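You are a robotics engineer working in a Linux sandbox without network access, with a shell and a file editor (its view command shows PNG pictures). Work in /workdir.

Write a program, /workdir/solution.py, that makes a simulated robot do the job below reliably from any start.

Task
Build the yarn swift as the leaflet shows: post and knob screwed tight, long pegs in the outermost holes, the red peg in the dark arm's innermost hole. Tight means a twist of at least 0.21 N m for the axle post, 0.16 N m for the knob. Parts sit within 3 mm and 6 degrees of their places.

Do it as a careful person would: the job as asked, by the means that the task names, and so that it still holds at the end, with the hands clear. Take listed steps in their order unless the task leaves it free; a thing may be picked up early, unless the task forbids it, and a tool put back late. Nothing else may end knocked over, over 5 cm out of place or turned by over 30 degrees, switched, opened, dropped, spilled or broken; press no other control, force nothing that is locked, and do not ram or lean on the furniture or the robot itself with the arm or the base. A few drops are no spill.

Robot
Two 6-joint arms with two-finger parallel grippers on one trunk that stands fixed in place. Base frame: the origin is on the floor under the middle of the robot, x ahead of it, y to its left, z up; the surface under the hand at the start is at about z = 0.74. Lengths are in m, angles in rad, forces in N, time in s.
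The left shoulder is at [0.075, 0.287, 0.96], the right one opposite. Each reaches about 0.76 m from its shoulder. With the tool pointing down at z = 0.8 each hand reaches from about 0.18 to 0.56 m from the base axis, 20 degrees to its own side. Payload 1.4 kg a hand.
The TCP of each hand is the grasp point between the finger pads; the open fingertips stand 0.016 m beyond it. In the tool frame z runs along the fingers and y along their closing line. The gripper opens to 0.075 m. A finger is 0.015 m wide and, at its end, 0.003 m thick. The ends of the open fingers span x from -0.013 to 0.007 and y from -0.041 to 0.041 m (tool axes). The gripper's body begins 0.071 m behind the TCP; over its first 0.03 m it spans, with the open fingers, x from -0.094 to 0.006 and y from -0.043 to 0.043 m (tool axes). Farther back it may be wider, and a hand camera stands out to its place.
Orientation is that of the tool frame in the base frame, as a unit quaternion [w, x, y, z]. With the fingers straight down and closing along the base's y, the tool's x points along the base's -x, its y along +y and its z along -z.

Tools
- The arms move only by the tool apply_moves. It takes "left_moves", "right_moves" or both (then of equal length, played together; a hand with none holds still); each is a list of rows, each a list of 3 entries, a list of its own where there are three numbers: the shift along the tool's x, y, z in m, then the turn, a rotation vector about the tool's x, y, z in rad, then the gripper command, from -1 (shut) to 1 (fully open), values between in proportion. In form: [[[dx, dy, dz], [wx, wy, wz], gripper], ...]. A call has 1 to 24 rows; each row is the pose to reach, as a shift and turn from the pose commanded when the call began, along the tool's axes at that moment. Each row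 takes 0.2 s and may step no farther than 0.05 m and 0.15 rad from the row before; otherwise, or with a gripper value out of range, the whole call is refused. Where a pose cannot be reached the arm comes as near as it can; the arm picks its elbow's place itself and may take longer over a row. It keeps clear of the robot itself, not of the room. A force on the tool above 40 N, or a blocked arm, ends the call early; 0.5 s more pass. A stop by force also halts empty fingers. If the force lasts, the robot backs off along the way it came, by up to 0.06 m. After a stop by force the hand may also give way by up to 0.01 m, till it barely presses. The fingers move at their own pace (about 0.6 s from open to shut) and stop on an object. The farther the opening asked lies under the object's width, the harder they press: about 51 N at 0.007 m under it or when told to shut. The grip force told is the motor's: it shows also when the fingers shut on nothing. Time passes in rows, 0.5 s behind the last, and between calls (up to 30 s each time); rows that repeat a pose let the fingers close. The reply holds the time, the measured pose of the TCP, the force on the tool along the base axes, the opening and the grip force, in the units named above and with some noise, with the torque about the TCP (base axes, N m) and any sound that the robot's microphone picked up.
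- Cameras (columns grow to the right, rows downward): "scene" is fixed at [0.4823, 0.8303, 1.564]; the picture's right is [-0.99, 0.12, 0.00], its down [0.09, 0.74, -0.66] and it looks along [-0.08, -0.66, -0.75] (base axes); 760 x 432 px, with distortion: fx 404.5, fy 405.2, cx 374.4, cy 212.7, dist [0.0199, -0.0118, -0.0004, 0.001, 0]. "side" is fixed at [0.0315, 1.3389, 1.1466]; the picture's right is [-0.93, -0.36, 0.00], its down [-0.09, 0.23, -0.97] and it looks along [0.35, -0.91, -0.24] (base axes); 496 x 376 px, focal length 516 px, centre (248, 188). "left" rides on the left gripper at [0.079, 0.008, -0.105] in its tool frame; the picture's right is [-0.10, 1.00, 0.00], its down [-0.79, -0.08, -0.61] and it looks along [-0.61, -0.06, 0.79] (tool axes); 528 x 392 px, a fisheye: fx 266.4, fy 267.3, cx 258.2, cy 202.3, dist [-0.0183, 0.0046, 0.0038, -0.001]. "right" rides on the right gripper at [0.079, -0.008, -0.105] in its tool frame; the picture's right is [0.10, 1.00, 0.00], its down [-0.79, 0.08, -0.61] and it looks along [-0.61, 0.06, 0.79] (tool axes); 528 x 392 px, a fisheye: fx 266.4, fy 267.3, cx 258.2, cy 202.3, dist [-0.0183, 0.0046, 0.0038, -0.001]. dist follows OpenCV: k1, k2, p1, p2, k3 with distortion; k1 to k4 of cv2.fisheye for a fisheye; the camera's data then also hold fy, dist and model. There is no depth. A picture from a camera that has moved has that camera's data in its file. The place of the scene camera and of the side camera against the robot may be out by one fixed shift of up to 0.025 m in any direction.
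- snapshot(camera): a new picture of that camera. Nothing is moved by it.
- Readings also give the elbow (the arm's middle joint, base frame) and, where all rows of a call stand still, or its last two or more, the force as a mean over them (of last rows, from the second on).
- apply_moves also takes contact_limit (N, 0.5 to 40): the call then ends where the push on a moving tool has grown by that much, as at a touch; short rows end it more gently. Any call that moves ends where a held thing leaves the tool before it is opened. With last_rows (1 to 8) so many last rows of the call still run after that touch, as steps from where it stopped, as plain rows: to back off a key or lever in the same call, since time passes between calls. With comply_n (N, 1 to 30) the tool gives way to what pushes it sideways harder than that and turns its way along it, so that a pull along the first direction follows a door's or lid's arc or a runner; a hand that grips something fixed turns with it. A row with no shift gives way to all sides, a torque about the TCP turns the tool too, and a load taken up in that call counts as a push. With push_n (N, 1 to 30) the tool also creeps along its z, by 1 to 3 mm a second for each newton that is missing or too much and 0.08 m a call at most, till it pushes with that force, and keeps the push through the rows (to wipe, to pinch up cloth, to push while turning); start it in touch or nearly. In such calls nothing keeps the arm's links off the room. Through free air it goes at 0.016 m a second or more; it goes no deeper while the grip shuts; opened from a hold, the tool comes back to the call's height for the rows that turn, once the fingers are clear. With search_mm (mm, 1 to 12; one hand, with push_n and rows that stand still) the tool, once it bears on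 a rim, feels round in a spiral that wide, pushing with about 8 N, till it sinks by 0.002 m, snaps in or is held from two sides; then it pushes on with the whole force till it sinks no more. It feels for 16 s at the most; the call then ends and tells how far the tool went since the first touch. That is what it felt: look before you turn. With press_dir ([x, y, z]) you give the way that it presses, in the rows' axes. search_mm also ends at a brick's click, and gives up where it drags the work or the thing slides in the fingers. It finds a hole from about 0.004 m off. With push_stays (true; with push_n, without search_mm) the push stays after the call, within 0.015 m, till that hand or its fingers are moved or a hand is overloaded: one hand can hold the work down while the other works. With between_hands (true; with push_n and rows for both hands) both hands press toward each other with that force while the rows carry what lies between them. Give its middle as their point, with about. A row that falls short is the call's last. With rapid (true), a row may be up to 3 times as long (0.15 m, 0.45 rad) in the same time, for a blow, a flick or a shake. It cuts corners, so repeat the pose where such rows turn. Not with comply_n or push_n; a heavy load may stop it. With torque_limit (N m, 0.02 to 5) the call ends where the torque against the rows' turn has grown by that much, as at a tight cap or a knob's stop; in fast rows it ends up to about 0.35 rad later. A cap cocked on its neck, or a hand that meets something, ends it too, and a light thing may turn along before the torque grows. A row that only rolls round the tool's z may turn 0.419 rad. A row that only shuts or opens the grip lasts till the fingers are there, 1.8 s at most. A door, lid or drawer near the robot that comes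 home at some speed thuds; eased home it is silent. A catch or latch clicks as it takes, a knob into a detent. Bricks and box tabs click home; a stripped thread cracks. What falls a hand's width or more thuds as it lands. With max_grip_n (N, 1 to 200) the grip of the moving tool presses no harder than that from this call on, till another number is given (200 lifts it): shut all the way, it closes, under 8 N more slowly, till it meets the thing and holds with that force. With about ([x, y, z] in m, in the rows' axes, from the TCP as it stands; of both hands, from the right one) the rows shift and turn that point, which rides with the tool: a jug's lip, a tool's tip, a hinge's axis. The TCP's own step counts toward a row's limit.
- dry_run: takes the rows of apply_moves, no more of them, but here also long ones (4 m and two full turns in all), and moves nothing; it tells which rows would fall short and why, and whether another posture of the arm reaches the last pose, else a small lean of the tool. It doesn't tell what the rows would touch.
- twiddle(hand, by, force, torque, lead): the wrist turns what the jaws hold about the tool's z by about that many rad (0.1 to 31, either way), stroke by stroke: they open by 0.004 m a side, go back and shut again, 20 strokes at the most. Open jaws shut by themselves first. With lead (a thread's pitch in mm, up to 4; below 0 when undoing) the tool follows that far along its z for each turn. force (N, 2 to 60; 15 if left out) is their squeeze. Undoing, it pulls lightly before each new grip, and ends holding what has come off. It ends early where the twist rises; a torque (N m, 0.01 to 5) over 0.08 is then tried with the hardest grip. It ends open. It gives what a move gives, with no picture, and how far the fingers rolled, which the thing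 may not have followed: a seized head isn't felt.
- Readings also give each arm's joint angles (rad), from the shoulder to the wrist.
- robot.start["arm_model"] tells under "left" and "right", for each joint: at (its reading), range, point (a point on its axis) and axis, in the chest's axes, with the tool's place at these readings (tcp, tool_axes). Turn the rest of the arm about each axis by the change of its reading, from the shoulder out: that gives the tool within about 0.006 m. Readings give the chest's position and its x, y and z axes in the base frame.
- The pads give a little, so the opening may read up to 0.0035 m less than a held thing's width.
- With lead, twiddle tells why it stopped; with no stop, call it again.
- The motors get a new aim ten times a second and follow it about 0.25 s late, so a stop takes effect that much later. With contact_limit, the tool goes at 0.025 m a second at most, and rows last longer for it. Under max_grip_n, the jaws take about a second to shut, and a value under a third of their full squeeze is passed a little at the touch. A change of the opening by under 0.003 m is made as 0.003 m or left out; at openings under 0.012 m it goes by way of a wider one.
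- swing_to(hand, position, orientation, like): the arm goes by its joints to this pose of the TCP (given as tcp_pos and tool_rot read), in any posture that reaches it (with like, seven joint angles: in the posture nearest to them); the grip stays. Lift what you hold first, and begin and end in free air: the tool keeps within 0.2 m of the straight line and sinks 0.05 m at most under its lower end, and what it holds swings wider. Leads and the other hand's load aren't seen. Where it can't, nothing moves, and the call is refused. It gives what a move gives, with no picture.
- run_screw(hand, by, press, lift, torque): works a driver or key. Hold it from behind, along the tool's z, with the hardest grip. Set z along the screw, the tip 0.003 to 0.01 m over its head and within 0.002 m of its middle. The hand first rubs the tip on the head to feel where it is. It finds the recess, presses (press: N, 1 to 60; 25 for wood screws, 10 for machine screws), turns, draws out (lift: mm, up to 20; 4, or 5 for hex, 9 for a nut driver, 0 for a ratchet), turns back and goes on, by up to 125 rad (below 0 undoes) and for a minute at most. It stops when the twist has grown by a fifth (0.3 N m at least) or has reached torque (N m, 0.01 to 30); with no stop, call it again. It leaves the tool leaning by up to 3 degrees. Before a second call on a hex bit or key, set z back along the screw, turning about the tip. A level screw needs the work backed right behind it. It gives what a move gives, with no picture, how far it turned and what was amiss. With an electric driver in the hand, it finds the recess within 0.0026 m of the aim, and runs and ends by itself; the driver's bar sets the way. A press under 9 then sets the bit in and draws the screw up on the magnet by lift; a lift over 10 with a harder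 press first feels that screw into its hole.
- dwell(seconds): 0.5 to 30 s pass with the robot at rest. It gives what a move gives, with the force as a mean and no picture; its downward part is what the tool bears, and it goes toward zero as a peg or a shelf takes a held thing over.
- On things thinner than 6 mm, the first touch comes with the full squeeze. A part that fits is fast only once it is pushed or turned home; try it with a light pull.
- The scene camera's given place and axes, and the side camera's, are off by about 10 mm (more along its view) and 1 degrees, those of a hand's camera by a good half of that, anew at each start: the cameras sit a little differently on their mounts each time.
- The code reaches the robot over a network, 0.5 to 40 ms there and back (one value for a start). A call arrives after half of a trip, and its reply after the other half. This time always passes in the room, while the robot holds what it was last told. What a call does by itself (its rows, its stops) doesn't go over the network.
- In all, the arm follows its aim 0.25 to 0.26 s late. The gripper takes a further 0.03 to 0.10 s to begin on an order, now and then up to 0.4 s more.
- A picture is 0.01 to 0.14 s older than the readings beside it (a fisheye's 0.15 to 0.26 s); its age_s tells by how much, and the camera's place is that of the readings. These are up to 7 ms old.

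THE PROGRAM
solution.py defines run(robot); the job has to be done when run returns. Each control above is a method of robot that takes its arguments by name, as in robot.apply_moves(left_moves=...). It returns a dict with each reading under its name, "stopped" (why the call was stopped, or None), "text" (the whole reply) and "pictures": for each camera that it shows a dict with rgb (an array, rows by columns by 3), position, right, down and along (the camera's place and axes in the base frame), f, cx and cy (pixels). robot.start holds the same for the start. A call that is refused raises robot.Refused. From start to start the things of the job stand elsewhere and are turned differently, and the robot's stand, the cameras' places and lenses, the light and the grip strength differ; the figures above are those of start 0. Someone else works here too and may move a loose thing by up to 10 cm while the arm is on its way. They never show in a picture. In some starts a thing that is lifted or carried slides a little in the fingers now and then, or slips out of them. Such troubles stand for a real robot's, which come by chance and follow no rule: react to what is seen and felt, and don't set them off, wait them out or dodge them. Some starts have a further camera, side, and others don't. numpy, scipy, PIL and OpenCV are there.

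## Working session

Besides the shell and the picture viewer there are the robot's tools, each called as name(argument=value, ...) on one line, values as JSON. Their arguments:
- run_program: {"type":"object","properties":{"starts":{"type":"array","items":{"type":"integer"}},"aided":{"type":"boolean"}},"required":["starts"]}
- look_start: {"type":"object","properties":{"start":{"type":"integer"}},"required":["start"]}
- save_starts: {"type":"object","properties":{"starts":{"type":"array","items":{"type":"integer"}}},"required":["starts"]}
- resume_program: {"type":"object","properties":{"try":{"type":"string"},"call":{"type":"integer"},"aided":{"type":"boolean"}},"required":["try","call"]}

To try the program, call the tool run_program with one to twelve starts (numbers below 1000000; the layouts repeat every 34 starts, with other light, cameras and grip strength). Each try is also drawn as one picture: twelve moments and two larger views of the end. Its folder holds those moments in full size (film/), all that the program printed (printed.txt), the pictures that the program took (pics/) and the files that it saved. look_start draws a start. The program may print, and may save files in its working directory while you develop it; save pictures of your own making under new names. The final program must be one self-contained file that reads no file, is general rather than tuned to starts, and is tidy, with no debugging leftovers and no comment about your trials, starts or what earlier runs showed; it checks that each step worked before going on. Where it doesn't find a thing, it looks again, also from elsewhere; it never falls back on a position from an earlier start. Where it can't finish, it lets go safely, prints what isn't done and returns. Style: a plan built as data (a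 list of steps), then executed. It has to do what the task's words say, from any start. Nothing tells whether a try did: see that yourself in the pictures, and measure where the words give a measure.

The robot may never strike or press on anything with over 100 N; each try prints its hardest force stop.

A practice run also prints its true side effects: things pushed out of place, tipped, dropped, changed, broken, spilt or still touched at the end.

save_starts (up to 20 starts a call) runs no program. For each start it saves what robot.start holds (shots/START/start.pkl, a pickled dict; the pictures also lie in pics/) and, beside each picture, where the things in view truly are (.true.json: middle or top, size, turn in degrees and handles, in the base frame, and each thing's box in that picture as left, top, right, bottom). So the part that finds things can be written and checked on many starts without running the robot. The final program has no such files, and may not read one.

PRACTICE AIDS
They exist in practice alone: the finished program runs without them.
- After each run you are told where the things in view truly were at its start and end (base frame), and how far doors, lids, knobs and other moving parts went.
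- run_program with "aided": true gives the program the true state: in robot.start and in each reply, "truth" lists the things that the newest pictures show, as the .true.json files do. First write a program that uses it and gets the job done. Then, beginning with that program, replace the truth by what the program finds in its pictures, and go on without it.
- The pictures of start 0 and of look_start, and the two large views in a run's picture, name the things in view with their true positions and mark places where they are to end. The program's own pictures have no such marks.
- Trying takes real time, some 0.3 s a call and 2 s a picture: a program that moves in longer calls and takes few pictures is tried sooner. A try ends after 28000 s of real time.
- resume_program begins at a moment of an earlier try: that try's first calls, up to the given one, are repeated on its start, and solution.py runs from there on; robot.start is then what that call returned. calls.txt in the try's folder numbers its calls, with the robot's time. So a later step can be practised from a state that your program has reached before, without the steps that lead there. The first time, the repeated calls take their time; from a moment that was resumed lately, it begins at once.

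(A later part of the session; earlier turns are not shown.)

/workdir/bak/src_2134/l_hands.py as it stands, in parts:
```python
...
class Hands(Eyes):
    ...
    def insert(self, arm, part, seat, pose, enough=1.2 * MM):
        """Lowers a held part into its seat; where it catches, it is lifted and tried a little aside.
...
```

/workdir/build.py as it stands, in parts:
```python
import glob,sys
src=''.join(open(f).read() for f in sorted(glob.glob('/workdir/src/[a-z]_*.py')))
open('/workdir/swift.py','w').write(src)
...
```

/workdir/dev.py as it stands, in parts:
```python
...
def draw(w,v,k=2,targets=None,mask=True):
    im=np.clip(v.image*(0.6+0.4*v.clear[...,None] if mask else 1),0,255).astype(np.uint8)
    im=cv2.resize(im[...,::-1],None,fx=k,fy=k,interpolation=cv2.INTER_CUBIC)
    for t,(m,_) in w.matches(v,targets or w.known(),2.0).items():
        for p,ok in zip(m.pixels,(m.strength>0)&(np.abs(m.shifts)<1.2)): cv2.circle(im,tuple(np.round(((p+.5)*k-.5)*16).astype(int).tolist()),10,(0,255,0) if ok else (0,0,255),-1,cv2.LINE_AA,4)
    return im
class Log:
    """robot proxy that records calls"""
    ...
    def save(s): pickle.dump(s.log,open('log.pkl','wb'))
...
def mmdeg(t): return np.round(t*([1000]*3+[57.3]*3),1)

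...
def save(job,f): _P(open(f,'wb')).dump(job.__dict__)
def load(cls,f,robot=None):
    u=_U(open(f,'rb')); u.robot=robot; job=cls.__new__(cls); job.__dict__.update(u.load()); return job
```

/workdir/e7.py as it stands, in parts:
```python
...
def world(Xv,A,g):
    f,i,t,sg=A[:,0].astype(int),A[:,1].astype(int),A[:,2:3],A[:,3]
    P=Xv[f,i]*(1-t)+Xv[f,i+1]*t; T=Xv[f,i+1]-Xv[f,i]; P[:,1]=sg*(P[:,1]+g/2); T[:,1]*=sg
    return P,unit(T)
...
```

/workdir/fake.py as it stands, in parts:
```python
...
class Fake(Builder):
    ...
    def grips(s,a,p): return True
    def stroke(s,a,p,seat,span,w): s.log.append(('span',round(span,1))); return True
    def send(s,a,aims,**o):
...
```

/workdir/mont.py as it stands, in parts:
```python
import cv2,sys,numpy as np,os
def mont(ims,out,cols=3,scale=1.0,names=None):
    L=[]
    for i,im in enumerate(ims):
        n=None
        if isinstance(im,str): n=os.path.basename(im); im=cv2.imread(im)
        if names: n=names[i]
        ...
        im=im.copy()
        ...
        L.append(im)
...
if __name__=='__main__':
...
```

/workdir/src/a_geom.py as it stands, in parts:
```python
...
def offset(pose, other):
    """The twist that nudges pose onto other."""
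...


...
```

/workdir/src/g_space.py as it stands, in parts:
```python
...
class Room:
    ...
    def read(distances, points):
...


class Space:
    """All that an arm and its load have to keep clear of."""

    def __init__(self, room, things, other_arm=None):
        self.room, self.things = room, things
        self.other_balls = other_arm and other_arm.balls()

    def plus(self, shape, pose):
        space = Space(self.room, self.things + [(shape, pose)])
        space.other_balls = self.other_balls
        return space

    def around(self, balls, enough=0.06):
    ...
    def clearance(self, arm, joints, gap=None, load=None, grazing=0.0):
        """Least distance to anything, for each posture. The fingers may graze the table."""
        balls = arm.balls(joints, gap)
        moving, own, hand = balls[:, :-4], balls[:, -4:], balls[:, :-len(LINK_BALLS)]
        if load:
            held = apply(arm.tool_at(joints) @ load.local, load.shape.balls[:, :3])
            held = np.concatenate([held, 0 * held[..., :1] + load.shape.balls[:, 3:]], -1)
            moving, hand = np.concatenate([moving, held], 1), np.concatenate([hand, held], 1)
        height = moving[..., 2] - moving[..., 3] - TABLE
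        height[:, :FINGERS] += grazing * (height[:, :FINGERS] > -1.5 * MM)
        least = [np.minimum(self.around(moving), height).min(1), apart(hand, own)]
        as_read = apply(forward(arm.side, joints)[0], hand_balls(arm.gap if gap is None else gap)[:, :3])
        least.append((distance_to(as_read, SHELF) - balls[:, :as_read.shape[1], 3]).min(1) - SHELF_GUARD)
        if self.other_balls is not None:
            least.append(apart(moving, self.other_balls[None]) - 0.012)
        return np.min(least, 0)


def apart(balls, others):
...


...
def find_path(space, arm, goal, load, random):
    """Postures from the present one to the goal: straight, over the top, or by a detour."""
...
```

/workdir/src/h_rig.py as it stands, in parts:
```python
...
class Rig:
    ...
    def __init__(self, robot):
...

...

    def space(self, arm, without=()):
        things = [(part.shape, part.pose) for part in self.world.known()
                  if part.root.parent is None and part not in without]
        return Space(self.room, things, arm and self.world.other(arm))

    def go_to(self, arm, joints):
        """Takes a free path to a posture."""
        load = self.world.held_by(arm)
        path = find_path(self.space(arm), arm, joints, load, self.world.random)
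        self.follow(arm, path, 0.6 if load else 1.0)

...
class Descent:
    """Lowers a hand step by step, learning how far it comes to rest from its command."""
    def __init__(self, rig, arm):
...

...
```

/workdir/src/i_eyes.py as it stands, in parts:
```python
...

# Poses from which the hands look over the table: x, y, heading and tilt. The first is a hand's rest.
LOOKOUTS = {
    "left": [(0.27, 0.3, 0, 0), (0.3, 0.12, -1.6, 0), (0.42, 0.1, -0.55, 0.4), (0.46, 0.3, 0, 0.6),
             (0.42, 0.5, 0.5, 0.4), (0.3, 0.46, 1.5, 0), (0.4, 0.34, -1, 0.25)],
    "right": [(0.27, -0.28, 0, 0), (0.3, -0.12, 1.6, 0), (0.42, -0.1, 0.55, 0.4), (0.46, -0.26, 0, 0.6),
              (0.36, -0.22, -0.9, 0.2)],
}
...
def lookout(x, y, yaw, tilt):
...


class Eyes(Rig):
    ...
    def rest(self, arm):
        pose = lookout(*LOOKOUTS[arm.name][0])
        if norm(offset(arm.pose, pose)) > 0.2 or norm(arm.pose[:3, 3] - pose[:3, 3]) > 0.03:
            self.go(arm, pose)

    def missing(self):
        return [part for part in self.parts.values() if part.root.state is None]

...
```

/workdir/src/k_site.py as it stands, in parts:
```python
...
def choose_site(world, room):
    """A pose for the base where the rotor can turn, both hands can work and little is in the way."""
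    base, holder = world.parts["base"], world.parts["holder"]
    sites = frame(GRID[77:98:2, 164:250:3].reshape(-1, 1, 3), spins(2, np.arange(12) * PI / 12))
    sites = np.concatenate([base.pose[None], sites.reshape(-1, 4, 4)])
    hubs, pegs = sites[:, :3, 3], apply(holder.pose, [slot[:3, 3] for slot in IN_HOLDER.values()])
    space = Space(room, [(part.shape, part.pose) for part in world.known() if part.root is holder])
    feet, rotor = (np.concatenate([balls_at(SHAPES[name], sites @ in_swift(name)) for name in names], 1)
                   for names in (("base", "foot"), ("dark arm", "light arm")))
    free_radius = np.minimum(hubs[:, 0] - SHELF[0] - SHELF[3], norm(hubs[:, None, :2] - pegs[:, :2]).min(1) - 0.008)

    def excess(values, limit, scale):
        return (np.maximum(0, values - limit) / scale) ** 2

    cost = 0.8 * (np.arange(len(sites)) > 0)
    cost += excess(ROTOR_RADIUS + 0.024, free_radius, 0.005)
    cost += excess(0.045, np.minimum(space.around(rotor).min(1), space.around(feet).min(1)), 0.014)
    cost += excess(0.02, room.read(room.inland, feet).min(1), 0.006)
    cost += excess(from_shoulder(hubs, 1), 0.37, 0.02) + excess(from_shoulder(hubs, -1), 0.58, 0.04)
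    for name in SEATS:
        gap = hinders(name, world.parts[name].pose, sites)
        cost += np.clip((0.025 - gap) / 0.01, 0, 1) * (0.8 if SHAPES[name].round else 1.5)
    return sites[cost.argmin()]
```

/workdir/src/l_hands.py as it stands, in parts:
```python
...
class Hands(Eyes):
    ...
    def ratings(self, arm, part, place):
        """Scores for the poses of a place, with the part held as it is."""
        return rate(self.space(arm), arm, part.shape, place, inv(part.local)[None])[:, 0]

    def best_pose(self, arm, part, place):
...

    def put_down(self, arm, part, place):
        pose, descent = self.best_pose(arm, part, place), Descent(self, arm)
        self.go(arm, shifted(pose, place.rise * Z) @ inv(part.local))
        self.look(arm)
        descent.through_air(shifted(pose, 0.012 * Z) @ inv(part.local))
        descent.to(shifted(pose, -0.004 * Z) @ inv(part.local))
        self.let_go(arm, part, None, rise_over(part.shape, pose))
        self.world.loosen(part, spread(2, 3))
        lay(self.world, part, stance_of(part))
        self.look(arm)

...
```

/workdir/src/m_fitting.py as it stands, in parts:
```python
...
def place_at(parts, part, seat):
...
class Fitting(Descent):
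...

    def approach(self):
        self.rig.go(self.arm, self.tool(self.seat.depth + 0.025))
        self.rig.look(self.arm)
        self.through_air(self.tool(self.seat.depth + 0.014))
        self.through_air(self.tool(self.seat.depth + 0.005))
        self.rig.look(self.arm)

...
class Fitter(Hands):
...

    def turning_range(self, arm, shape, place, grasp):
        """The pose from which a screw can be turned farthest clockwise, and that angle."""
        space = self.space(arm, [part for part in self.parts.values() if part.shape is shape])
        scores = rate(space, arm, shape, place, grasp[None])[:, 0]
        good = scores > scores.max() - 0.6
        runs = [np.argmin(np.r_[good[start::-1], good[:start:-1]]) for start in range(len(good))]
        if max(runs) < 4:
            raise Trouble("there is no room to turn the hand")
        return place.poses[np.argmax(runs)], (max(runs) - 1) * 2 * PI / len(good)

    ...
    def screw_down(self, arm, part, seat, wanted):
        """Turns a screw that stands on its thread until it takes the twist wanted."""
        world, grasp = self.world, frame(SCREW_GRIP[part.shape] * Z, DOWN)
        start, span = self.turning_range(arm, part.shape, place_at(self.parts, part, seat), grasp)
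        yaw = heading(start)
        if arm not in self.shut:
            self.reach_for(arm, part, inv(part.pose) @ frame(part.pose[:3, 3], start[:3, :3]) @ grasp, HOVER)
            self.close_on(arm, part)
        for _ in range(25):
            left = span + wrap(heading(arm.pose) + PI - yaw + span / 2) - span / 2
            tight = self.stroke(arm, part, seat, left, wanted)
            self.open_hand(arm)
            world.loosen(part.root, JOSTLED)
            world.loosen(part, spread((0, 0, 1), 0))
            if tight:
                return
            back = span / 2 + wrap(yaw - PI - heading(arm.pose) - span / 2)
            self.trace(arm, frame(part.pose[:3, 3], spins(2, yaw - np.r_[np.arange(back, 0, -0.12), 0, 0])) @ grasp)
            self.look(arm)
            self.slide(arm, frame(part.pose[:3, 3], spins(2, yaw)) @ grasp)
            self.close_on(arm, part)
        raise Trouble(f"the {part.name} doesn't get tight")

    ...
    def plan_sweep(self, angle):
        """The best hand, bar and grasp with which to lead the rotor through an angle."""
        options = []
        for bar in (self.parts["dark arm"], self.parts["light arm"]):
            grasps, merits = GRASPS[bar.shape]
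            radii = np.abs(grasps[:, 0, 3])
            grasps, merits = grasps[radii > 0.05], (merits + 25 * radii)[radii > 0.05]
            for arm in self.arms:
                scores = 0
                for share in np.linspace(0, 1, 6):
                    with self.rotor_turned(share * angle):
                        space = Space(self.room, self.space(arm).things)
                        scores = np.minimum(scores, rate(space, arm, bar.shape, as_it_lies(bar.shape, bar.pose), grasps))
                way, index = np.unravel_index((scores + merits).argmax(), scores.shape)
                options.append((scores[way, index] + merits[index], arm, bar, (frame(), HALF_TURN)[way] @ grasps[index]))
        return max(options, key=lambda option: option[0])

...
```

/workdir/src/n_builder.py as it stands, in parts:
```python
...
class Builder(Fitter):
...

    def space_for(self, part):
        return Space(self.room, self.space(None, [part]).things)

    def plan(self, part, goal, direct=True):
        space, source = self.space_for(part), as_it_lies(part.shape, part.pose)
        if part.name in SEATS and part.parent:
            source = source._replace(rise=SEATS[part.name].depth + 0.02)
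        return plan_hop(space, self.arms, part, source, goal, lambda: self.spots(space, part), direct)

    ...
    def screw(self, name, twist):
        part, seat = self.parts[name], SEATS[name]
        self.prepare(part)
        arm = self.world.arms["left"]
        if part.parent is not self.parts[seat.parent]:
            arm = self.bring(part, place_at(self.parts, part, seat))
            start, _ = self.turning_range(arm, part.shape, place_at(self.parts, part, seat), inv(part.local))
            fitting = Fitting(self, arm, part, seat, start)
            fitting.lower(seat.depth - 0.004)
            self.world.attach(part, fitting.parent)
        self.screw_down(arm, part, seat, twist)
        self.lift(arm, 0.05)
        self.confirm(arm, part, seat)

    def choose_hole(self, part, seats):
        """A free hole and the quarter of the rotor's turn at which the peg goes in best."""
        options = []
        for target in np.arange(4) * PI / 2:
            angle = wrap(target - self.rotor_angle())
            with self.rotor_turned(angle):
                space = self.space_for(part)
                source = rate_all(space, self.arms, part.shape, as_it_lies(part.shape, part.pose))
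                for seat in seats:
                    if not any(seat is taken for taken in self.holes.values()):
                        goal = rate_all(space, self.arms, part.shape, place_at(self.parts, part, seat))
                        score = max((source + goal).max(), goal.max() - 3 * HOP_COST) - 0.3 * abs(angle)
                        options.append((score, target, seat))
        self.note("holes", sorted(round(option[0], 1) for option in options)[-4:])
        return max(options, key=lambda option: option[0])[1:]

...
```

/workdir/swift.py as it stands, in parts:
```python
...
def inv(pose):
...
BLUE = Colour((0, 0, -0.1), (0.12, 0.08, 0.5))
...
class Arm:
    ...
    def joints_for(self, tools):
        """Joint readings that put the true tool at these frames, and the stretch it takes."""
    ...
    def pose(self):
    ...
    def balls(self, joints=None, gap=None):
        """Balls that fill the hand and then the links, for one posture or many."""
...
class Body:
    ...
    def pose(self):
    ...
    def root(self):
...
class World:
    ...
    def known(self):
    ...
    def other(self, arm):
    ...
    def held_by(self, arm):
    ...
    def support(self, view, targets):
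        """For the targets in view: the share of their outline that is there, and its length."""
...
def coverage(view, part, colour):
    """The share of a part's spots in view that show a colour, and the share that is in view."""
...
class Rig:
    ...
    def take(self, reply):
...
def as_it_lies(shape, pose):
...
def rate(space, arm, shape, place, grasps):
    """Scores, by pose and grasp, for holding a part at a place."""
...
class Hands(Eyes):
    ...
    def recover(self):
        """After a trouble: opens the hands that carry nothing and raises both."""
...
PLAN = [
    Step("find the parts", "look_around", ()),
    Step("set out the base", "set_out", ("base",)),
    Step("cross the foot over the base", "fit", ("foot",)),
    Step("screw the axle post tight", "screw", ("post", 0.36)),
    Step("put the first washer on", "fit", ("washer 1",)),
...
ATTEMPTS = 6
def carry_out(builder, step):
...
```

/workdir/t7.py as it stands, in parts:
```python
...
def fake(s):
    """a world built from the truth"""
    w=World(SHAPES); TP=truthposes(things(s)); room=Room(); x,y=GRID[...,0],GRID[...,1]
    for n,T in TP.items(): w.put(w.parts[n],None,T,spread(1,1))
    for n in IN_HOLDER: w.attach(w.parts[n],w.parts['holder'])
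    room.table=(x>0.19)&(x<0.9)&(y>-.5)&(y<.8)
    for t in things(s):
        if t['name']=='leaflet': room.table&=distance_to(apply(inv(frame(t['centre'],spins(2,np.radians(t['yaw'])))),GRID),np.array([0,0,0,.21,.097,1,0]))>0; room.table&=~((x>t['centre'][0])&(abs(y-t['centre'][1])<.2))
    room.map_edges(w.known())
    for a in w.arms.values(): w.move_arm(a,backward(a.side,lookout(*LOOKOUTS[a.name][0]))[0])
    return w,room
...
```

```bash
cd /workdir; python3 - <<'E'
def sub(f,a,b,n=1):
    s=open('/workdir/src/'+f).read(); assert a in s,(f,a); open('/workdir/src/'+f,'w').write(s.replace(a,b,n))
sub('g_space.py','''    def __init__(self, room, things, other_arm=None):
        self.room, self.things = room, things
        self.other_balls = other_arm and other_arm.balls()

    def plus(self, shape, pose):
        space = Space(self.room, self.things + [(shape, pose)])
        space.other_balls = self.other_balls
        return space
''','''    def __init__(self, room, parts, postures=()):
        self.room, self.things = room, [(part.shape, part.pose) for part in parts]
        self.arm_balls = {arm.side: arm.balls(joints) for arm, joints in postures}
''')
sub('g_space.py','''        if self.other_balls is not None:
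            least.append(apart(moving, self.other_balls[None]) - 0.012)
''','''        least.append(apart(moving, self.arm_balls[-arm.side][None]) - 0.012)
''')
sub('h_rig.py','''    def space(self, arm, without=()):
        things = [(part.shape, part.pose) for part in self.world.known()
                  if part.root.parent is None and part not in without]
        return Space(self.room, things, arm and self.world.other(arm))
''','''    def obstacles(self, without=None):
        return [part for part in self.world.known() if part.root.parent is None and part is not without]
''')
sub('h_rig.py','''        path = find_path(self.space(arm), arm, joints, load, self.world.random)
''','''        space = Space(self.room, self.obstacles(), [(arm, arm.joints) for arm in self.arms])
        path = find_path(space, arm, joints, load, self.world.random)
''')
sub('i_eyes.py','''# Poses from which the hands look over the table: x, y, heading and tilt. The first is a hand's rest.
''','''# Poses at which the hands rest and from which they look over the table: x, y, heading and tilt.
RESTS = {"left": (0.25, 0.46, 0.7, 0), "right": (0.26, -0.3, 0, 0)}
''')
sub('i_eyes.py','pose = lookout(*LOOKOUTS[arm.name][0])','pose = lookout(*RESTS[arm.name])')
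sub('i_eyes.py','''    def missing(self):''','''    def space(self, without=None):
        """For planning: what is in the way of a hand while the other one rests."""
        postures = [(arm, arm.joints_for(lookout(*RESTS[arm.name]))[0]) for arm in self.arms]
        return Space(self.room, self.obstacles(without), postures)

    def missing(self):''')
sub('k_site.py','[(part.shape, part.pose) for part in world.known() if part.root is holder]','[part for part in world.known() if part.root is holder]')
sub('l_hands.py','rate(self.space(arm), arm','rate(self.space(), arm')
sub('m_fitting.py','''    def turning_range(self, arm, shape, place, grasp):
        """The pose from which a screw can be turned farthest clockwise, and that angle."""
        space = self.space(arm, [part for part in self.parts.values() if part.shape is shape])
        scores = rate(space, arm, shape, place, grasp[None])[:, 0]
''','''    def turning_range(self, arm, part, seat, grasp):
        """The pose from which a screw can be turned farthest clockwise, and that angle."""
        place = place_at(self.parts, part, seat)
        scores = rate(self.space(part), arm, part.shape, place, grasp[None])[:, 0]
''')
sub('m_fitting.py','self.turning_range(arm, part.shape, place_at(self.parts, part, seat), grasp)','self.turning_range(arm, part, seat, grasp)')
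sub('m_fitting.py','''                        space = Space(self.room, self.space(arm).things)
                        scores = np.minimum(scores, rate(space, arm, bar.shape, as_it_lies(bar.shape, bar.pose), grasps))''','''                        place = as_it_lies(bar.shape, bar.pose)
                        scores = np.minimum(scores, rate(self.space(), arm, bar.shape, place, grasps))''')
sub('n_builder.py','''    def space_for(self, part):
        return Space(self.room, self.space(None, [part]).things)

''','')
sub('n_builder.py','self.space_for(part)','self.space(part)',9)
sub('n_builder.py','self.turning_range(arm, part.shape, place_at(self.parts, part, seat), inv(part.local))','self.turning_range(arm, part, seat, inv(part.local))')
sub('n_builder.py','- 0.3 * abs(angle)','- 0.15 * abs(angle)')
sub('l_hands.py','''        pose, descent = self.best_pose(arm, part, place), Descent(self, arm)
''','''        pose, descent = self.best_pose(arm, part, place), Descent(self, arm)
        self.rest(self.world.other(arm))
''')
sub('m_fitting.py','''    def approach(self):
''','''    def approach(self):
        self.rig.rest(self.rig.world.other(self.arm))
''')
E
sed -i 's/lookout(\*LOOKOUTS\[a.name\]\[0\])/lookout(*RESTS[a.name])/' t7.py; sed -i "s/('span',round(span,1))/('span',round(float(span),1))/" fake.py
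export OMP_NUM_THREADS=1 OPENBLAS_NUM_THREADS=1; python3 build.py; time python3 fake.py 2>&1 | sort -n | cut -c1-250
```

```text
0 18s site [0.4  0.16] 120 hops 15 aside 1 drag 0 sweeps 2 span [3.9, 3.9] holes [-0.0, -0.2, -0.4, -0.5, -0.6] [] ok
1 14s site [0.39 0.15] 150 hops 15 aside 0 drag 0 sweeps 4 span [3.9, 3.9] holes [-0.0, -0.3, -0.3, -0.4, -0.4] [] ok
2 13s site [0.39 0.14] 30 hops 14 aside 0 drag 0 sweeps 2 span [3.9, 3.9] holes [-0.0, -0.1, -0.3, -0.3, -0.3] [] ok
3 1s site [0.41 0.17] 75 hops 2 aside 1 drag 0 sweeps 0 span [] holes [] [] FAIL screw the axle post tight: no hand can take the post there
4 13s site [0.41 0.17] 0 hops 15 aside 0 drag 0 sweeps 2 span [3.9, 3.9] holes [-0.0, -0.1, -0.3, -0.4, -0.4] [] ok
5 18s site [0.39 0.16] -150 hops 16 aside 0 drag 0 sweeps 2 span [3.9, 3.9] holes [-0.0, -0.2, -0.3, -0.3, -0.4] [] ok
6 1s site [0.4  0.14] -165 hops 2 aside 1 drag 0 sweeps 0 span [] holes [] [] FAIL screw the axle post tight: no hand can take the post there
7 22s site [0.4  0.12] -135 hops 15 aside 1 drag 0 sweeps 2 span [3.9, 3.9] holes [-0.0, -0.2, -0.2, -0.3, -0.4] [] ok
8 21s site [0.39 0.17] -30 hops 15 aside 1 drag 0 sweeps 2 span [3.9, 3.9] holes [-0.0, -0.3, -0.3, -0.6, -0.6] [] ok
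9 3s site [0.41 0.17] 150 hops 2 aside 1 drag 0 sweeps 0 span [] holes [] [] FAIL cross the foot over the base: no free way for the left arm
10 14s site [0.4  0.17] 60 hops 14 aside 0 drag 0 sweeps 4 span [3.9, 3.9] holes [-0.0, -0.3, -0.3, -0.3, -0.6] [] ok
11 18s site [0.39 0.14] 60 hops 15 aside 2 drag 0 sweeps 4 span [3.9, 3.9] holes [-0.0, -0.2, -0.2, -0.2, -0.6] [] ok
12 18s site [0.4  0.17] -75 hops 15 aside 0 drag 0 sweeps 2 span [3.9, 3.9] holes [-0.0, -0.1, -0.3, -0.3, -0.4] [] ok
13 13s site [0.4  0.16] -150 hops 14 aside 1 drag 0 sweeps 2 span [3.9, 3.9] holes [-0.0, -0.2, -0.4, -0.5, -0.4] [] ok
14 13s site [0.39 0.12] 45 hops 7 aside 1 drag 0 sweeps 0 span [1.6] holes [] [] FAIL cross the light arm over it: no free way for the left arm
15 1s site [0.4  0.16] 60 hops 2 aside 1 drag 0 sweeps 0 span [] holes [] [] FAIL screw the axle post tight: no hand can take the post there
16 12s site [0.39 0.15] 45 hops 8 aside 1 drag 0 sweeps 0 span [3.9] holes [] [] FAIL put the second washer on: no hand can take the washer 2 there
17 19s site [0.4  0.18] 60 hops 16 aside 1 drag 0 sweeps 2 span [3.9, 3.9] holes [-0.0, -0.1, -0.3, -0.3, -0.3] [] ok
18 1s site [0.39 0.14] -150 hops 2 aside 0 drag 0 sweeps 0 span [] holes [] [] FAIL screw the axle post tight: no hand can take the post there
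19 14s site [0.39 0.15] -135 hops 15 aside 0 drag 0 sweeps 4 span [3.9, 3.9] holes [-0.0, -0.2, -0.2, -0.2, -0.6] [] ok
20 15s site [0.43 0.2 ] 0 hops 14 aside 2 drag 0 sweeps 2 span [3.7, 3.7] holes [-0.1, -0.2, -0.4, -0.5, -0.4] [] ok
21 1s site [0.4  0.13] -135 hops 1 aside 0 drag 0 sweeps 0 span [] holes [] [] FAIL cross the foot over the base: no hand can take the foot there
22 14s site [0.4  0.19] 45 hops 14 aside 1 drag 0 sweeps 4 span [3.9, 3.9] holes [-0.0, -0.3, -0.3, -0.3, -0.4] [] ok
23 17s site [0.39 0.15] -150 hops 15 aside 1 drag 0 sweeps 2 span [3.9, 3.9] holes [-0.0, -0.2, -0.3, -0.3, -0.4] [] ok
24 3s site [0.4  0.16] 150 hops 2 aside 1 drag 0 sweeps 0 span [] holes [] [] FAIL cross the foot over the base: no free way for the left arm
25 19s site [0.42 0.19] 90 hops 16 aside 0 drag 0 sweeps 2 span [3.9, 3.9] holes [-0.1, -0.1, -0.4, -0.5, -0.6] [] ok
26 15s site [0.41 0.17] -90 hops 14 aside 1 drag 0 sweeps 2 span [3.9, 3.9] holes [-0.1, -0.1, -0.3, -0.3, -0.6] [] ok
27 1s site [0.39 0.19] -150 hops 1 aside 0 drag 0 sweeps 0 span [] holes [] [] FAIL cross the foot over the base: no hand can take the foot there
28 12s site [0.4  0.15] 30 hops 9 aside 0 drag 0 sweeps 0 span [3.9] holes [] [] FAIL screw the knob tight: no hand can take the knob there
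29 20s site [0.39 0.17] 30 hops 16 aside 1 drag 0 sweeps 0 span [3.9, 3.9] holes [-0.0, -0.1, -0.2, -0.2, -0.3] [] ok
30 15s site [0.39 0.14] -135 hops 15 aside 0 drag 0 sweeps 4 span [3.9, 3.9] holes [-0.0, -0.2, -0.2, -0.3, -0.6] [] ok
31 17s site [0.4 0.2] -150 hops 16 aside 1 drag 0 sweeps 2 span [3.9, 3.9] holes [-0.0, -0.3, -0.3, -0.6, -0.3] [] ok
32 12s site [0.39 0.15] -150 hops 15 aside 1 drag 0 sweeps 2 span [3.9, 3.9] holes [-0.0, -0.1, -0.3, -0.3, -0.4] [] ok
33 1s site [0.4  0.19] 165 hops 2 aside 0 drag 0 sweeps 0 span [] holes [] [] FAIL screw the axle post tight: no hand can take the post there
real	3m26.118s
user	6m43.097s
sys	0m1.230s
```

```bash
cd /workdir; cat > x.py <<'E'
from dev import *
import traceback
class Job(Builder):
    def note(s,*w): print(f'[{s.robot.n}]',*[mmdeg(x) if isinstance(x,np.ndarray) and x.shape==(6,) else round(float(x),3) if isinstance(x,float) else x for x in w],flush=True)
    def look(s,arm):
        v=super().look(arm); cv2.imwrite(f'k{s.robot.n:04d}.jpg',draw(s.world,v,2))
        held=s.world.held_by(arm); tr=s.robot.log[-1][2].get('truth')
        if held: s.note('  held',held.name,offset(getattr(s,'was',{}).get(held.name,held.local),held.local),s.world.support(v,[held]).get(held)and np.round(s.world.support(v,[held])[held],2)); s.was={held.name:held.local}
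        else: s.was={}
        return v
    def follow_up(s,v,root):
        s.note('ASTRAY',root.name,np.round(list(s.world.support(v,[root]).values()),2),np.round(coverage(v,root,BLUE),2),root.pose[:3,3]); super().follow_up(v,root); s.note('   ->',None if root.state is None else root.pose[:3,3])
    def send(s,arm,aims,**o):
        ok=super().send(arm,aims,**o)
        if not ok and not o: s.note('STOP',s.reply['stopped'],[l for l in s.reply['text'].split('\n') if not l.startswith(('left_','right_','chest','time'))])
        return ok
    def mark(s,name): save(s,name+'.pkl'); print('MARK',name,'call',s.robot.n,flush=True)
def resume(robot,f,n):
    L=Log(robot); j=load(Job,'/workdir/runs/'+f+'.pkl',L); L.n=n; j.take(robot.start); return L,j
def go(robot,src=None,n=0,first=0,last=99):
    t0=time.time(); L,j=resume(robot,src,n) if src else (L:=Log(robot),Job(L)); tr=[]
    try:
        for i,step in list(enumerate(PLAN))[first:last]:
            for k in range(ATTEMPTS):
                try: getattr(j,step.action)(*step.arguments); break
                except Trouble as e: print(f'[{L.n}] TROUBLE',step.text,':',e,flush=True); tr.append(f'{L.n} {e}'); j.recover()
            else: print('GAVE UP',step.text); tr.append('GAVE UP'); carry_out(j,PLAN[-1]); break
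            j.mark(f's{i+1}')
    finally: L.save(); print('\n'*12+f'END calls {L.n} real {time.time()-t0:.0f}s cpu {time.process_time():.0f}s',tr)
E
cat > solution.py <<'E'
import os; os.environ['OMP_NUM_THREADS']=os.environ['OPENBLAS_NUM_THREADS']='1'
import sys; sys.path.insert(0,'/workdir')
from x import go
def run(robot): go(robot)
E
```

```text
(no output)
```

run_program(starts=[2,4], aided=true)

```text
start 2: the program ran to its end; ended at 713 s after 326 calls; force stops 0; side effects: none; picture: runs/023_start2/film.png
truly, at the start (base frame, m): swift base middle [0.468, 0.167, 0.758], turned 12.0 degrees; cross foot middle [0.528, -0.098, 0.752], turned 9.0 degrees; glide washer middle [0.574, 0.035, 0.744], turned -46.0 degrees; glide washer middle [0.326, -0.102, 0.744], turned -20.0 degrees; dark arm middle [0.457, 0.311, 0.75], turned -8.0 degrees; light arm middle [0.567, 0.491, 0.75], turned -158.0 degrees; long peg middle [0.386, -0.271, 0.803], turned -104.0 degrees; long peg middle [0.439, -0.284, 0.803], turned -104.0 degrees; long peg middle [0.493, -0.297, 0.803], turned -104.0 degrees; long peg middle [0.546, -0.31, 0.803], turned -104.0 degrees; short peg middle [0.333, -0.258, 0.779], turned -104.0 degrees; axle post middle [0.305, -0.326, 0.755], turned -53.0 degrees; knob middle [0.375, 0.007, 0.75], turned 175.0 degrees; peg holder middle [0.439, -0.284, 0.751], turned -104.0 degrees
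truly, at the end (base frame, m): swift base middle [0.468, 0.167, 0.758], turned 12.0 degrees; cross foot middle [0.528, -0.098, 0.752], turned 9.0 degrees; glide washer middle [0.574, 0.035, 0.744], turned -46.0 degrees; glide washer middle [0.326, -0.102, 0.744], turned -20.0 degrees; dark arm middle [0.457, 0.311, 0.75], turned -8.0 degrees; light arm middle [0.567, 0.491, 0.75], turned -158.0 degrees; long peg middle [0.386, -0.271, 0.803], turned -104.0 degrees; long peg middle [0.439, -0.284, 0.803], turned -104.0 degrees; long peg middle [0.493, -0.297, 0.803], turned -104.0 degrees; long peg middle [0.546, -0.31, 0.803], turned -104.0 degrees; short peg middle [0.333, -0.258, 0.779], turned -104.0 degrees; axle post middle [0.305, -0.326, 0.755], turned -53.0 degrees; knob middle [0.375, 0.007, 0.75], turned 175.0 degrees; peg holder middle [0.439, -0.284, 0.751], turned -104.0 degrees
[53] TROUBLE find the parts : not found: post
[107] TROUBLE find the parts : not found: post
[161] TROUBLE find the parts : not found: post
[215] TROUBLE find the parts : not found: post
[269] TROUBLE find the parts : not found: post
[323] TROUBLE find the parts : not found: post
GAVE UP find the parts












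END calls 326 real 567s cpu 175s ['53 not found: post', '107 not found: post', '161 not found: post', '215 not found: post', '269 not found: post', '323 not found: post', 'GAVE UP']

start 4: the program crashed; ended at 1339 s after 601 calls; force stops 0; side effects: none; picture: runs/023_start4/film.png
truly, at the start (base frame, m): swift base middle [0.498, 0.253, 0.758], turned -45.0 degrees; cross foot middle [0.365, 0.021, 0.752], turned -4.0 degrees; glide washer middle [0.297, 0.322, 0.744], turned 66.0 degrees; glide washer middle [0.535, -0.05, 0.744], turned 102.0 degrees; dark arm middle [0.39, 0.489, 0.75], turned 1.0 degrees; light arm middle [0.475, 0.559, 0.75], turned -176.0 degrees; long peg middle [0.399, -0.151, 0.803], turned -89.0 degrees; long peg middle [0.454, -0.15, 0.803], turned -89.0 degrees; long peg middle [0.509, -0.149, 0.803], turned -89.0 degrees; long peg middle [0.564, -0.148, 0.803], turned -89.0 degrees; short peg middle [0.344, -0.152, 0.779], turned -89.0 degrees; axle post middle [0.23, 0.209, 0.755], turned 52.0 degrees; knob middle [0.578, 0.051, 0.75], turned 43.0 degrees; peg holder middle [0.454, -0.15, 0.751], turned -89.0 degrees
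truly, at the end (base frame, m): swift base middle [0.387, 0.155, 0.758], turned 17.0 degrees; cross foot middle [0.388, 0.156, 0.752], turned -73.0 degrees; glide washer middle [0.388, 0.156, 0.813], turned -74.0 degrees; glide washer middle [0.388, 0.156, 0.841], turned 139.0 degrees; dark arm middle [0.388, 0.155, 0.827], turned 8.0 degrees; light arm middle [0.388, 0.156, 0.827], turned 98.0 degrees; long peg middle [0.201, 0.129, 0.879], turned -67.0 degrees; long peg middle [0.453, -0.15, 0.803], turned -89.0 degrees; long peg middle [0.508, -0.149, 0.803], turned -89.0 degrees; long peg middle [0.563, -0.148, 0.803], turned -89.0 degrees; short peg middle [0.343, -0.152, 0.779], turned -89.0 degrees; axle post middle [0.387, 0.155, 0.811], turned -91.0 degrees; knob middle [0.387, 0.155, 0.856], turned -10.0 degrees; peg holder middle [0.453, -0.15, 0.751], turned -89.0 degrees
[ 0.2 -0.  -0.3  0.1 -0.1 -0. ] [ 0.68 44.9 ]
[569] press 11 [-11.6 -27.4 -21.9  -5.9   2.6  -0.2] [0.  1.  0.1]
[570] press 11 [-13.2 -31.4 -53.   -6.1   2.7  -0.2] [ 0.2  0.7 -0.2]
[571] STOP None ["right hand out of reach, approached as far as the arm can: row 9 (row 9: the arm would meet the robot's body; short by 0.006 m and 0.0 rad)", "right joints allow a turn about the tool's z of: [1.047, 0.0]"]
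[571] TROUBLE press long peg 1 into an outermost hole : the right arm was stopped on its way
[574]   held long peg 1 [-0.3 -0.2  0.2  0.3 -0.1 -0.1] [ 0.52 45.87]
[574] holes [np.float64(-0.2), np.float64(-0.1), np.float64(-0.0), np.float64(-0.0)]
[578]   held long peg 1 [ 0.4 -0.  -0.1 -0.   0.3  0. ] [ 0.73 45.98]
[581]   held long peg 1 [ 0.2  0.1 -0.  -0.   0.1  0. ] [ 0.73 46.02]
[584] press 11 [-1.3  1.3 14.9  0.3  0.2 -0. ] [-1.  -0.5 13.5]
[585] press 11 [-1.6  2.  14.4  0.4  0.2 -0. ] [ 0.1 -0.1 14.4]
[588]   held long peg 1 [-0.3  0.1  0.  -0.3 -0.2  0.1] [ 0.71 44.96]
[592] press 12 [-0.9 -1.3  1.1 -0.7  0.3 -0.1] [ 0.3 -0.5  8.9]
[593] press 12 [-0.7 -0.5 -0.4 -0.1  0.2 -0. ] [-0.9 -0.3 15.8]
[594] press 12 [-0.7 -0.6 -0.6 -0.1  0.1  0. ] [-0.8  0.2 16.8]
[598] seat long peg 1 [ 0.6  0.4 -3.2  0.1 -1.4  0.3] True
[598] TROUBLE press long peg 1 into an outermost hole : the long peg 1 isn't in its seat
[601] STOP None ['right hand out of reach, approached as far as the arm can: row 11 (row 11: joint 4 at its end (1 is at the shoulder); short by 0.008 m and 0.0 rad)', "right joints allow a turn about the tool's z of: [1.222, 0.0]"]












END calls 601 real 1457s cpu 93s ['24 the right arm was stopped on its way', '231 the washer 1 has moved', '272 the dark arm has moved', "532 the knob isn't in its seat", '571 the right arm was stopped on its way', "598 the long peg 1 isn't in its seat"]
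Traceback (most recent call last):
  File "solution.py", line 4, in run
    def run(robot): go(robot)
                    ~~^^^^^^^
  File "/workdir/x.py", line 25, in go
    try: getattr(j,step.action)(*step.arguments); break
         ~~~~~~~~~~~~~~~~~~~~~~^^^^^^^^^^^^^^^^^
  File "/workdir/swift.py", line 2102, in plug
    self.press_again(part, self.holes[name])
    ^^^^^^^^^^^^^^^^
AttributeError: 'Job' object has no attribute 'press_again'
```

```bash
cd /workdir; cut -c1-230 runs/023_start4/printed.txt | grep -v '  held' | head -150
```

```text
[24] STOP None ["right hand out of reach, approached as far as the arm can: row 13 (row 13: the arm would meet the robot's body; short by 0.037 m and 0.07 rad)", "right joints allow a turn about the tool's z of: [0.873, 0.0]"]
[24] TROUBLE find the parts : the right arm was stopped on its way
MARK s1 call 56
[56] hop base left [ 0.003 -0.     0.02 ] 2.88 [0.405 0.155 0.74 ]
MARK s2 call 72
[72] hop foot left [0.064 0.    0.019] 3.142 [0.403 0.156 0.74 ]
[87] lower [ 1.   0.3 20.2  0.  -0.3 -0.2] [0. 0. 0.]
[88] lower [ 1.5  0.1 11.9 -0.  -0.4 -0.2] [0. 0. 0.]
[89] lower [ 1.6 -0.1 11.9 -0.  -0.4 -0.3] [0. 0. 0.]
[92] lower [ 0.2  0.1 11.4 -0.1 -0.1 -0.4] [0. 0. 0.]
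[95] lower [ 0.6  0.7 11.8 -0.3 -0.1 -0.1] [0. 0. 0.]
[98] lower [-0.1  0.1 11.5 -0.3  0.3 -0.1] [0.001 0.    0.   ]
[101] lower [-0.9  0.5  1.9 -0.2  0.2 -0.1] [-0.001  0.001  0.   ]
[102] lower [-0.8  0.6  1.3 -0.1  0.1 -0.2] [-0.001  0.001  0.   ]
[105] lower [-0.9  0.4  0.8  0.1  0.1 -0.1] [ 0.    -0.001  0.   ]
[108] seat foot [ 0.1 -0.4  0.5 -0.3 -0.4  0.2] True
MARK s3 call 108
[108] hop post left [-0.004  0.     0.031] 2.356 [ 0.28 -0.08  0.74]
[127] hop post left [-0.    -0.     0.033] 3.142 [0.403 0.156 0.764]
[144] lower [-0.4  0.8  6.8 -0.   0.1  0.2] [0. 0. 0.]
[147] stroke 3.93 [-0.01  0.05  0.06] [ 2.5  1.2 10.8] [-0.6  1.2 -4.3 -0.2  0.3  0. ] 0.039
[157] stroke 3.922 [0.01 0.25 0.02] [ 0.1 -0.3 14. ] [-3.3 -1.3 -1.7 -0.6  0.7 -0. ] 0.036
[167] stroke 3.921 [-0.07 -0.09  0.03] [-2.5  0.8 14.5] [-2.5  0.  -1.6 -0.5  0.8 -0. ] 0.035
[177] stroke 3.924 [0.2  0.15 0.03] [ 0.6  1.  14.7] [-2.4 -1.4 -1.3 -0.6  0.5  0. ] 0.034
[187] stroke 3.928 [ 0.22 -0.01 -0.01] [ 0.7  0.4 12.6] [-2.3 -0.2 -1.7 -0.   0.6 -0. ] 0.033
[197] stroke 3.918 [0.13 0.28 0.03] [ 1.1  0.1 14.2] [-1.6 -0.2 -1.3 -0.5  0.5  0. ] 0.033
[206] stroke 1.013 [ 0.07  0.02 -0.02] [ 1.2 -0.7 -0.3] [ 0.   0.3  0.1 -0.3 -0.   0. ] 0.032
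[225] twists [0.0, 0.0, 0.03, 0.13, 0.14, 0.11, 0.1, 0.07, 0.09, 0.08, 0.07, 0.12, 0.09, 0.11, 0.12, 0.15, 0.19, 0.25, 0.31, 0.4, 0.39] [ 0.1 -1.2 26.6] [-0.  -0.5 -1.2 -0.1 -0.2  3.5]
[229] seat post [-0.9  0.4 -1.   0.1  0.2  0. ] True
MARK s4 call 229
[229] hop washer 1 left [ 0.002 -0.001  0.018] 2.88 [0.394 0.156 0.809]
[231] ASTRAY washer 1 [[ 0.   42.37]] [0.94 1.  ] [0.308 0.322 0.74 ]
[231]    -> [0.254 0.349 0.74 ]
[231] TROUBLE put the first washer on : the washer 1 has moved
[235] hop washer 1 left [0.002 0.    0.018] 2.88 [0.394 0.156 0.809]
[251] lower [-0.  -0.6 43.7  0.  -0.1 -0.1] [0. 0. 0.]
[252] lower [ 0.8 -0.8 37.1  0.  -0.2  0. ] [0. 0. 0.]
[253] lower [ 1.2  0.3 36.9  0.6 -0.9 -0.1] [0. 0. 0.]
[256] lower [ 1.2  0.1 37.1  0.7 -1.1 -0.2] [0. 0. 0.]
[259] lower [ 1.1  0.3 36.8  0.6 -0.8 -0.1] [0. 0. 0.]
[262] lower [ 0.9 -0.1 28.3  0.5 -0.5 -0.2] [0.001 0.    0.   ]
[263] lower [ 0.5  0.1 18.5  0.6 -0.5 -0.2] [0.001 0.    0.   ]
[264] lower [ 0.8  0.   9.4  0.5 -0.6 -0.2] [0.001 0.    0.   ]
[265] lower [ 1.1 -0.3  1.   0.4 -0.6 -0.2] [0.001 0.    0.   ]
[268] seat washer 1 [-0.7  0.4  1.6  0.7 -1.4 -0. ] True
MARK s5 call 268
[268] hop dark arm left [-0.003  0.     0.019] 3.142 [0.394 0.156 0.817]
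[272] ASTRAY dark arm [[  0.21 145.98]] [0.   0.56] [0.401 0.489 0.74 ]
[272]    -> [0.329 0.488 0.74 ]
[272] TROUBLE put the dark arm on : the dark arm has moved
[275] ASTRAY dark arm [[  0.22 157.08]] [0.   0.57] [0.329 0.488 0.74 ]
[275]    -> [0.401 0.488 0.74 ]
[276] hop dark arm left [-0.003  0.     0.019] 3.142 [0.394 0.156 0.817]
[291] ASTRAY dark arm [[ 0.56 78.45]] [0.   0.48] [0.394 0.155 0.862]
[291]    -> [0.394 0.155 0.862]
[292] lower [-0.3 -0.7 35.3 -0.1 -0.2  0.1] [0. 0. 0.]
[293] lower [ 0.1 -0.8 28.7 -0.1 -0.3  0. ] [0. 0. 0.]
[294] lower [ 0.  -1.1 28.8 -0.3 -0.6  0. ] [0. 0. 0.]
[297] lower [-0.3 -0.7 28.9 -0.1 -0.3  0.1] [0. 0. 0.]
[300] lower [-0.4 -0.9 29.  -0.1 -0.2  0.1] [0. 0. 0.]
[303] lower [ 1.1 -0.9 28.9 -0.2 -0.4 -0.1] [0.001 0.    0.   ]
[306] lower [-0.2 -0.4 29.1 -0.2 -0.5 -0.1] [-0.001  0.001  0.   ]
[307] ASTRAY dark arm [[ 0.56 78.36]] [0.   0.48] [0.394 0.156 0.846]
[307]    -> [0.394 0.156 0.846]
[309] lower [ 0.  -0.5 18.7 -0.1 -0.3 -0.1] [ 0.    -0.001  0.   ]
[310] lower [-0.3 -0.9  7.9 -0.1 -0.3 -0.2] [ 0.    -0.001  0.   ]
[311] lower [-0.  -0.8  0.1 -0.2 -0.5 -0.1] [ 0.    -0.001  0.   ]
[314] seat dark arm [ 0.2  0.2  0.1 -0.2 -0.3 -0. ] None
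MARK s6 call 314
[314] hop light arm left [-0.038  0.     0.02 ] 2.88 [0.394 0.156 0.817]
[330] lower [ 0.3 -1.3 31.9 -0.1 -0.3  0.1] [0. 0. 0.]
[333] lower [ 0.3 -0.9 31.7 -0.2 -0.6  0.2] [0. 0. 0.]
[336] lower [-0.5 -1.  31.6 -0.2 -0.2  0.1] [0. 0. 0.]
[339] lower [ 0.5 -1.2 31.6 -0.2 -0.1  0.1] [0.001 0.    0.   ]
[342] lower [-0.4 -0.3 23.2 -0.2 -0.1  0. ] [-0.001  0.001  0.   ]
[343] lower [-0.9  0.2 12.8 -0.1 -0.1 -0. ] [-0.001  0.001  0.   ]
[344] lower [-0.6  0.2  3.  -0.1 -0.2 -0. ] [-0.001  0.001  0.   ]
[345] lower [-0.5  0.1  1.2 -0.1 -0.2 -0. ] [-0.001  0.001  0.   ]
[349] seat light arm [-0.6  1.3  1.6  0.3  0.7  0.1] True
MARK s7 call 349
[349] hop washer 2 right [-0.004 -0.001  0.019] 2.618 [0.395 0.155 0.837]
[365] lower [ 0.1  0.2 20.2  0.4 -0.1  0. ] [0. 0. 0.]
[366] lower [ 0.2  0.1 14.8  0.4 -0.2  0. ] [0. 0. 0.]
[367] lower [ 0.   0.5 10.1  0.4 -0.1  0.1] [0. 0. 0.]
[368] lower [ 0.1  0.5  9.2  0.5 -0.2  0.1] [0. 0. 0.]
[371] lower [ 0.6  0.   9.2  0.3 -0.2  0.1] [0. 0. 0.]
[374] lower [-0.2  0.6  9.1  0.3 -0.3  0.3] [0. 0. 0.]
[377] lower [ 0.3  0.6  9.3  0.3 -0.3  0.3] [0.001 0.    0.   ]
[380] lower [-0.4  0.6  3.3  0.1 -0.4  0.3] [-0.001  0.001  0.   ]
[381] lower [-0.4  0.2  0.8  0.1 -0.5  0.3] [-0.001  0.001  0.   ]
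[384] seat washer 2 [-0.2  0.2  0.4 -0.3 -0.1  0. ] True
MARK s8 call 384
[384] hop knob left [-0.003  0.002  0.019] 2.618 [ 0.28 -0.08  0.74]
[403] hop knob left [ 0.002 -0.002  0.018] 3.142 [0.394 0.155 0.846]
[419] lower [ 0.8 -0.6  7.6 -0.1 -0.2  0.2] [0. 0. 0.]
[422] stroke 3.923 [0.11 0.26 0.06] [ 0.2  0.2 11.7] [ 1.8  1.7 -1.9 -0.8  0.6  0. ] 0.025
[432] stroke 3.914 [0.09 0.2  0.06] [ 0.6 -1.  14.1] [-0.7  0.2 -1.6 -1.   1.1 -0. ] 0.027
[442] stroke 3.917 [0.01 0.19 0.01] [ 0.1 -0.2 14.2] [-1.   0.1 -1.7 -0.9  0.9  0. ] 0.025
[452] stroke 3.92 [-0.03  0.09  0.05] [ 0.1  0.2 12.7] [-1.2 -0.  -1.9 -0.9  1.  -0. ] 0.024
[462] stroke 3.919 [0.14 0.22 0.05] [ 1.5 -1.2 13.2] [-1.8 -1.2 -1.6 -1.2  1.1  0. ] 0.023
[472] stroke 3.916 [-0.05 -0.04  0.06] [-2.3  1.  11.8] [-1.6 -0.3 -2.1 -1.3  1.2  0. ] 0.023
[482] stroke 3.925 [0.23 0.41 0.09] [ 1.  -1.6 13.9] [-1.5  0.6 -1.8 -0.6  1.  -0. ] 0.023
[492] stroke 3.921 [0.16 0.25 0.05] [ 0.5 -0.5 12.7] [-1.8  0.5 -1.9 -0.7  1.2 -0. ] 0.022
[502] stroke 3.924 [0.23 0.33 0.08] [-0.4  0.4 13.5] [-2.2  0.3 -1.9 -0.7  1.1 -0. ] 0.02
[511] stroke 1.659 [ 0.02 -0.02 -0.1 ] [ 1.6 -1.4 -1.6] [ 1.2  0.4 -0.8 -0.5  0.3  0. ] 0.019
[528] twists [0.0, 0.0, 0.07, 0.1, 0.14, 0.14, 0.17, 0.19, 0.19, 0.2, 0.18, 0.26, 0.26, 0.27, 0.29, 0.28, 0.27, 0.3, 0.4] [-1.   1.2 25.5] [ 0.7 -2.3 -2.3 -0.9 -0.2  3.6]
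[532] ASTRAY base [[ 0.27 88.92]] [0. 1.] [0.396 0.155 0.74 ]
[532]    -> [0.396 0.155 0.74 ]
[532] seat knob [-0.3 -0.8 -0.9  0.3 -0.  -0. ] False
[532] TROUBLE screw the knob tight : the knob isn't in its seat
[535] ASTRAY base [[ 0.43 74.15]] [0. 1.] [0.396 0.155 0.74 ]
[535]    -> [0.395 0.153 0.74 ]
[545] stroke 0.008 [ 0.01 -0.1  -0.25] [ 1.6 -0.6  1.3] [ 1.   1.  -0.6 -0.4  0.4 -0. ] 0.02
[547] twists [0.0, 0.0, 0.18, 0.48] [-1.9  0.6 23.8] [-1.   3.  -4.2  0.2  0.5  3. ]
[551] seat knob [ 1.6  2.  -1.2 -2.1  0.3 -0. ] True
MARK s9 call 551
[551] holes [np.float64(-0.3), np.float64(-0.3), np.float64(-0.1), np.float64(-0.0)]
[551] hop long peg 1 right [-0.001 -0.     0.087] 2.88 [0.213 0.107 0.82 ]
[569] press 11 [-11.6 -27.4 -21.9  -5.9   2.6  -0.2] [0.  1.  0.1]
[570] press 11 [-13.2 -31.4 -53.   -6.1   2.7  -0.2] [ 0.2  0.7 -0.2]
[571] STOP None ["right hand out of reach, approached as far as the arm can: row 9 (row 9: the arm would meet the robot's body; short by 0.006 m and 0.0 rad)", "right joints allow a turn about the tool's z of: [1.047, 0.0]"]
[571] TROUBLE press long peg 1 into an outermost hole : the right arm was stopped on its way
[574] holes [np.float64(-0.2), np.float64(-0.1), np.float64(-0.0), np.float64(-0.0)]
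[584] press 11 [-1.3  1.3 14.9  0.3  0.2 -0. ] [-1.  -0.5 13.5]
[585] press 11 [-1.6  2.  14.4  0.4  0.2 -0. ] [ 0.1 -0.1 14.4]
[592] press 12 [-0.9 -1.3  1.1 -0.7  0.3 -0.1] [ 0.3 -0.5  8.9]
[593] press 12 [-0.7 -0.5 -0.4 -0.1  0.2 -0. ] [-0.9 -0.3 15.8]
[594] press 12 [-0.7 -0.6 -0.6 -0.1  0.1  0. ] [-0.8  0.2 16.8]
[598] seat long peg 1 [ 0.6  0.4 -3.2  0.1 -1.4  0.3] True
[598] TROUBLE press long peg 1 into an outermost hole : the long peg 1 isn't in its seat
[601] STOP None ['right hand out of reach, approached as far as the arm can: row 11 (row 11: joint 4 at its end (1 is at the shoulder); short by 0.008 m and 0.0 rad)', "right joints allow a turn about the tool's z of: [1.222, 0.0]












END calls 601 real 1457s cpu 93s ['24 the right arm was stopped on its way', '231 the washer 1 has moved', '272 the dark arm has moved', "532 the knob isn't in its seat", '571 the right arm was stopped on its way', "598 the long p
Traceback (most recent call last):
  File "solution.py", line 4, in run
```

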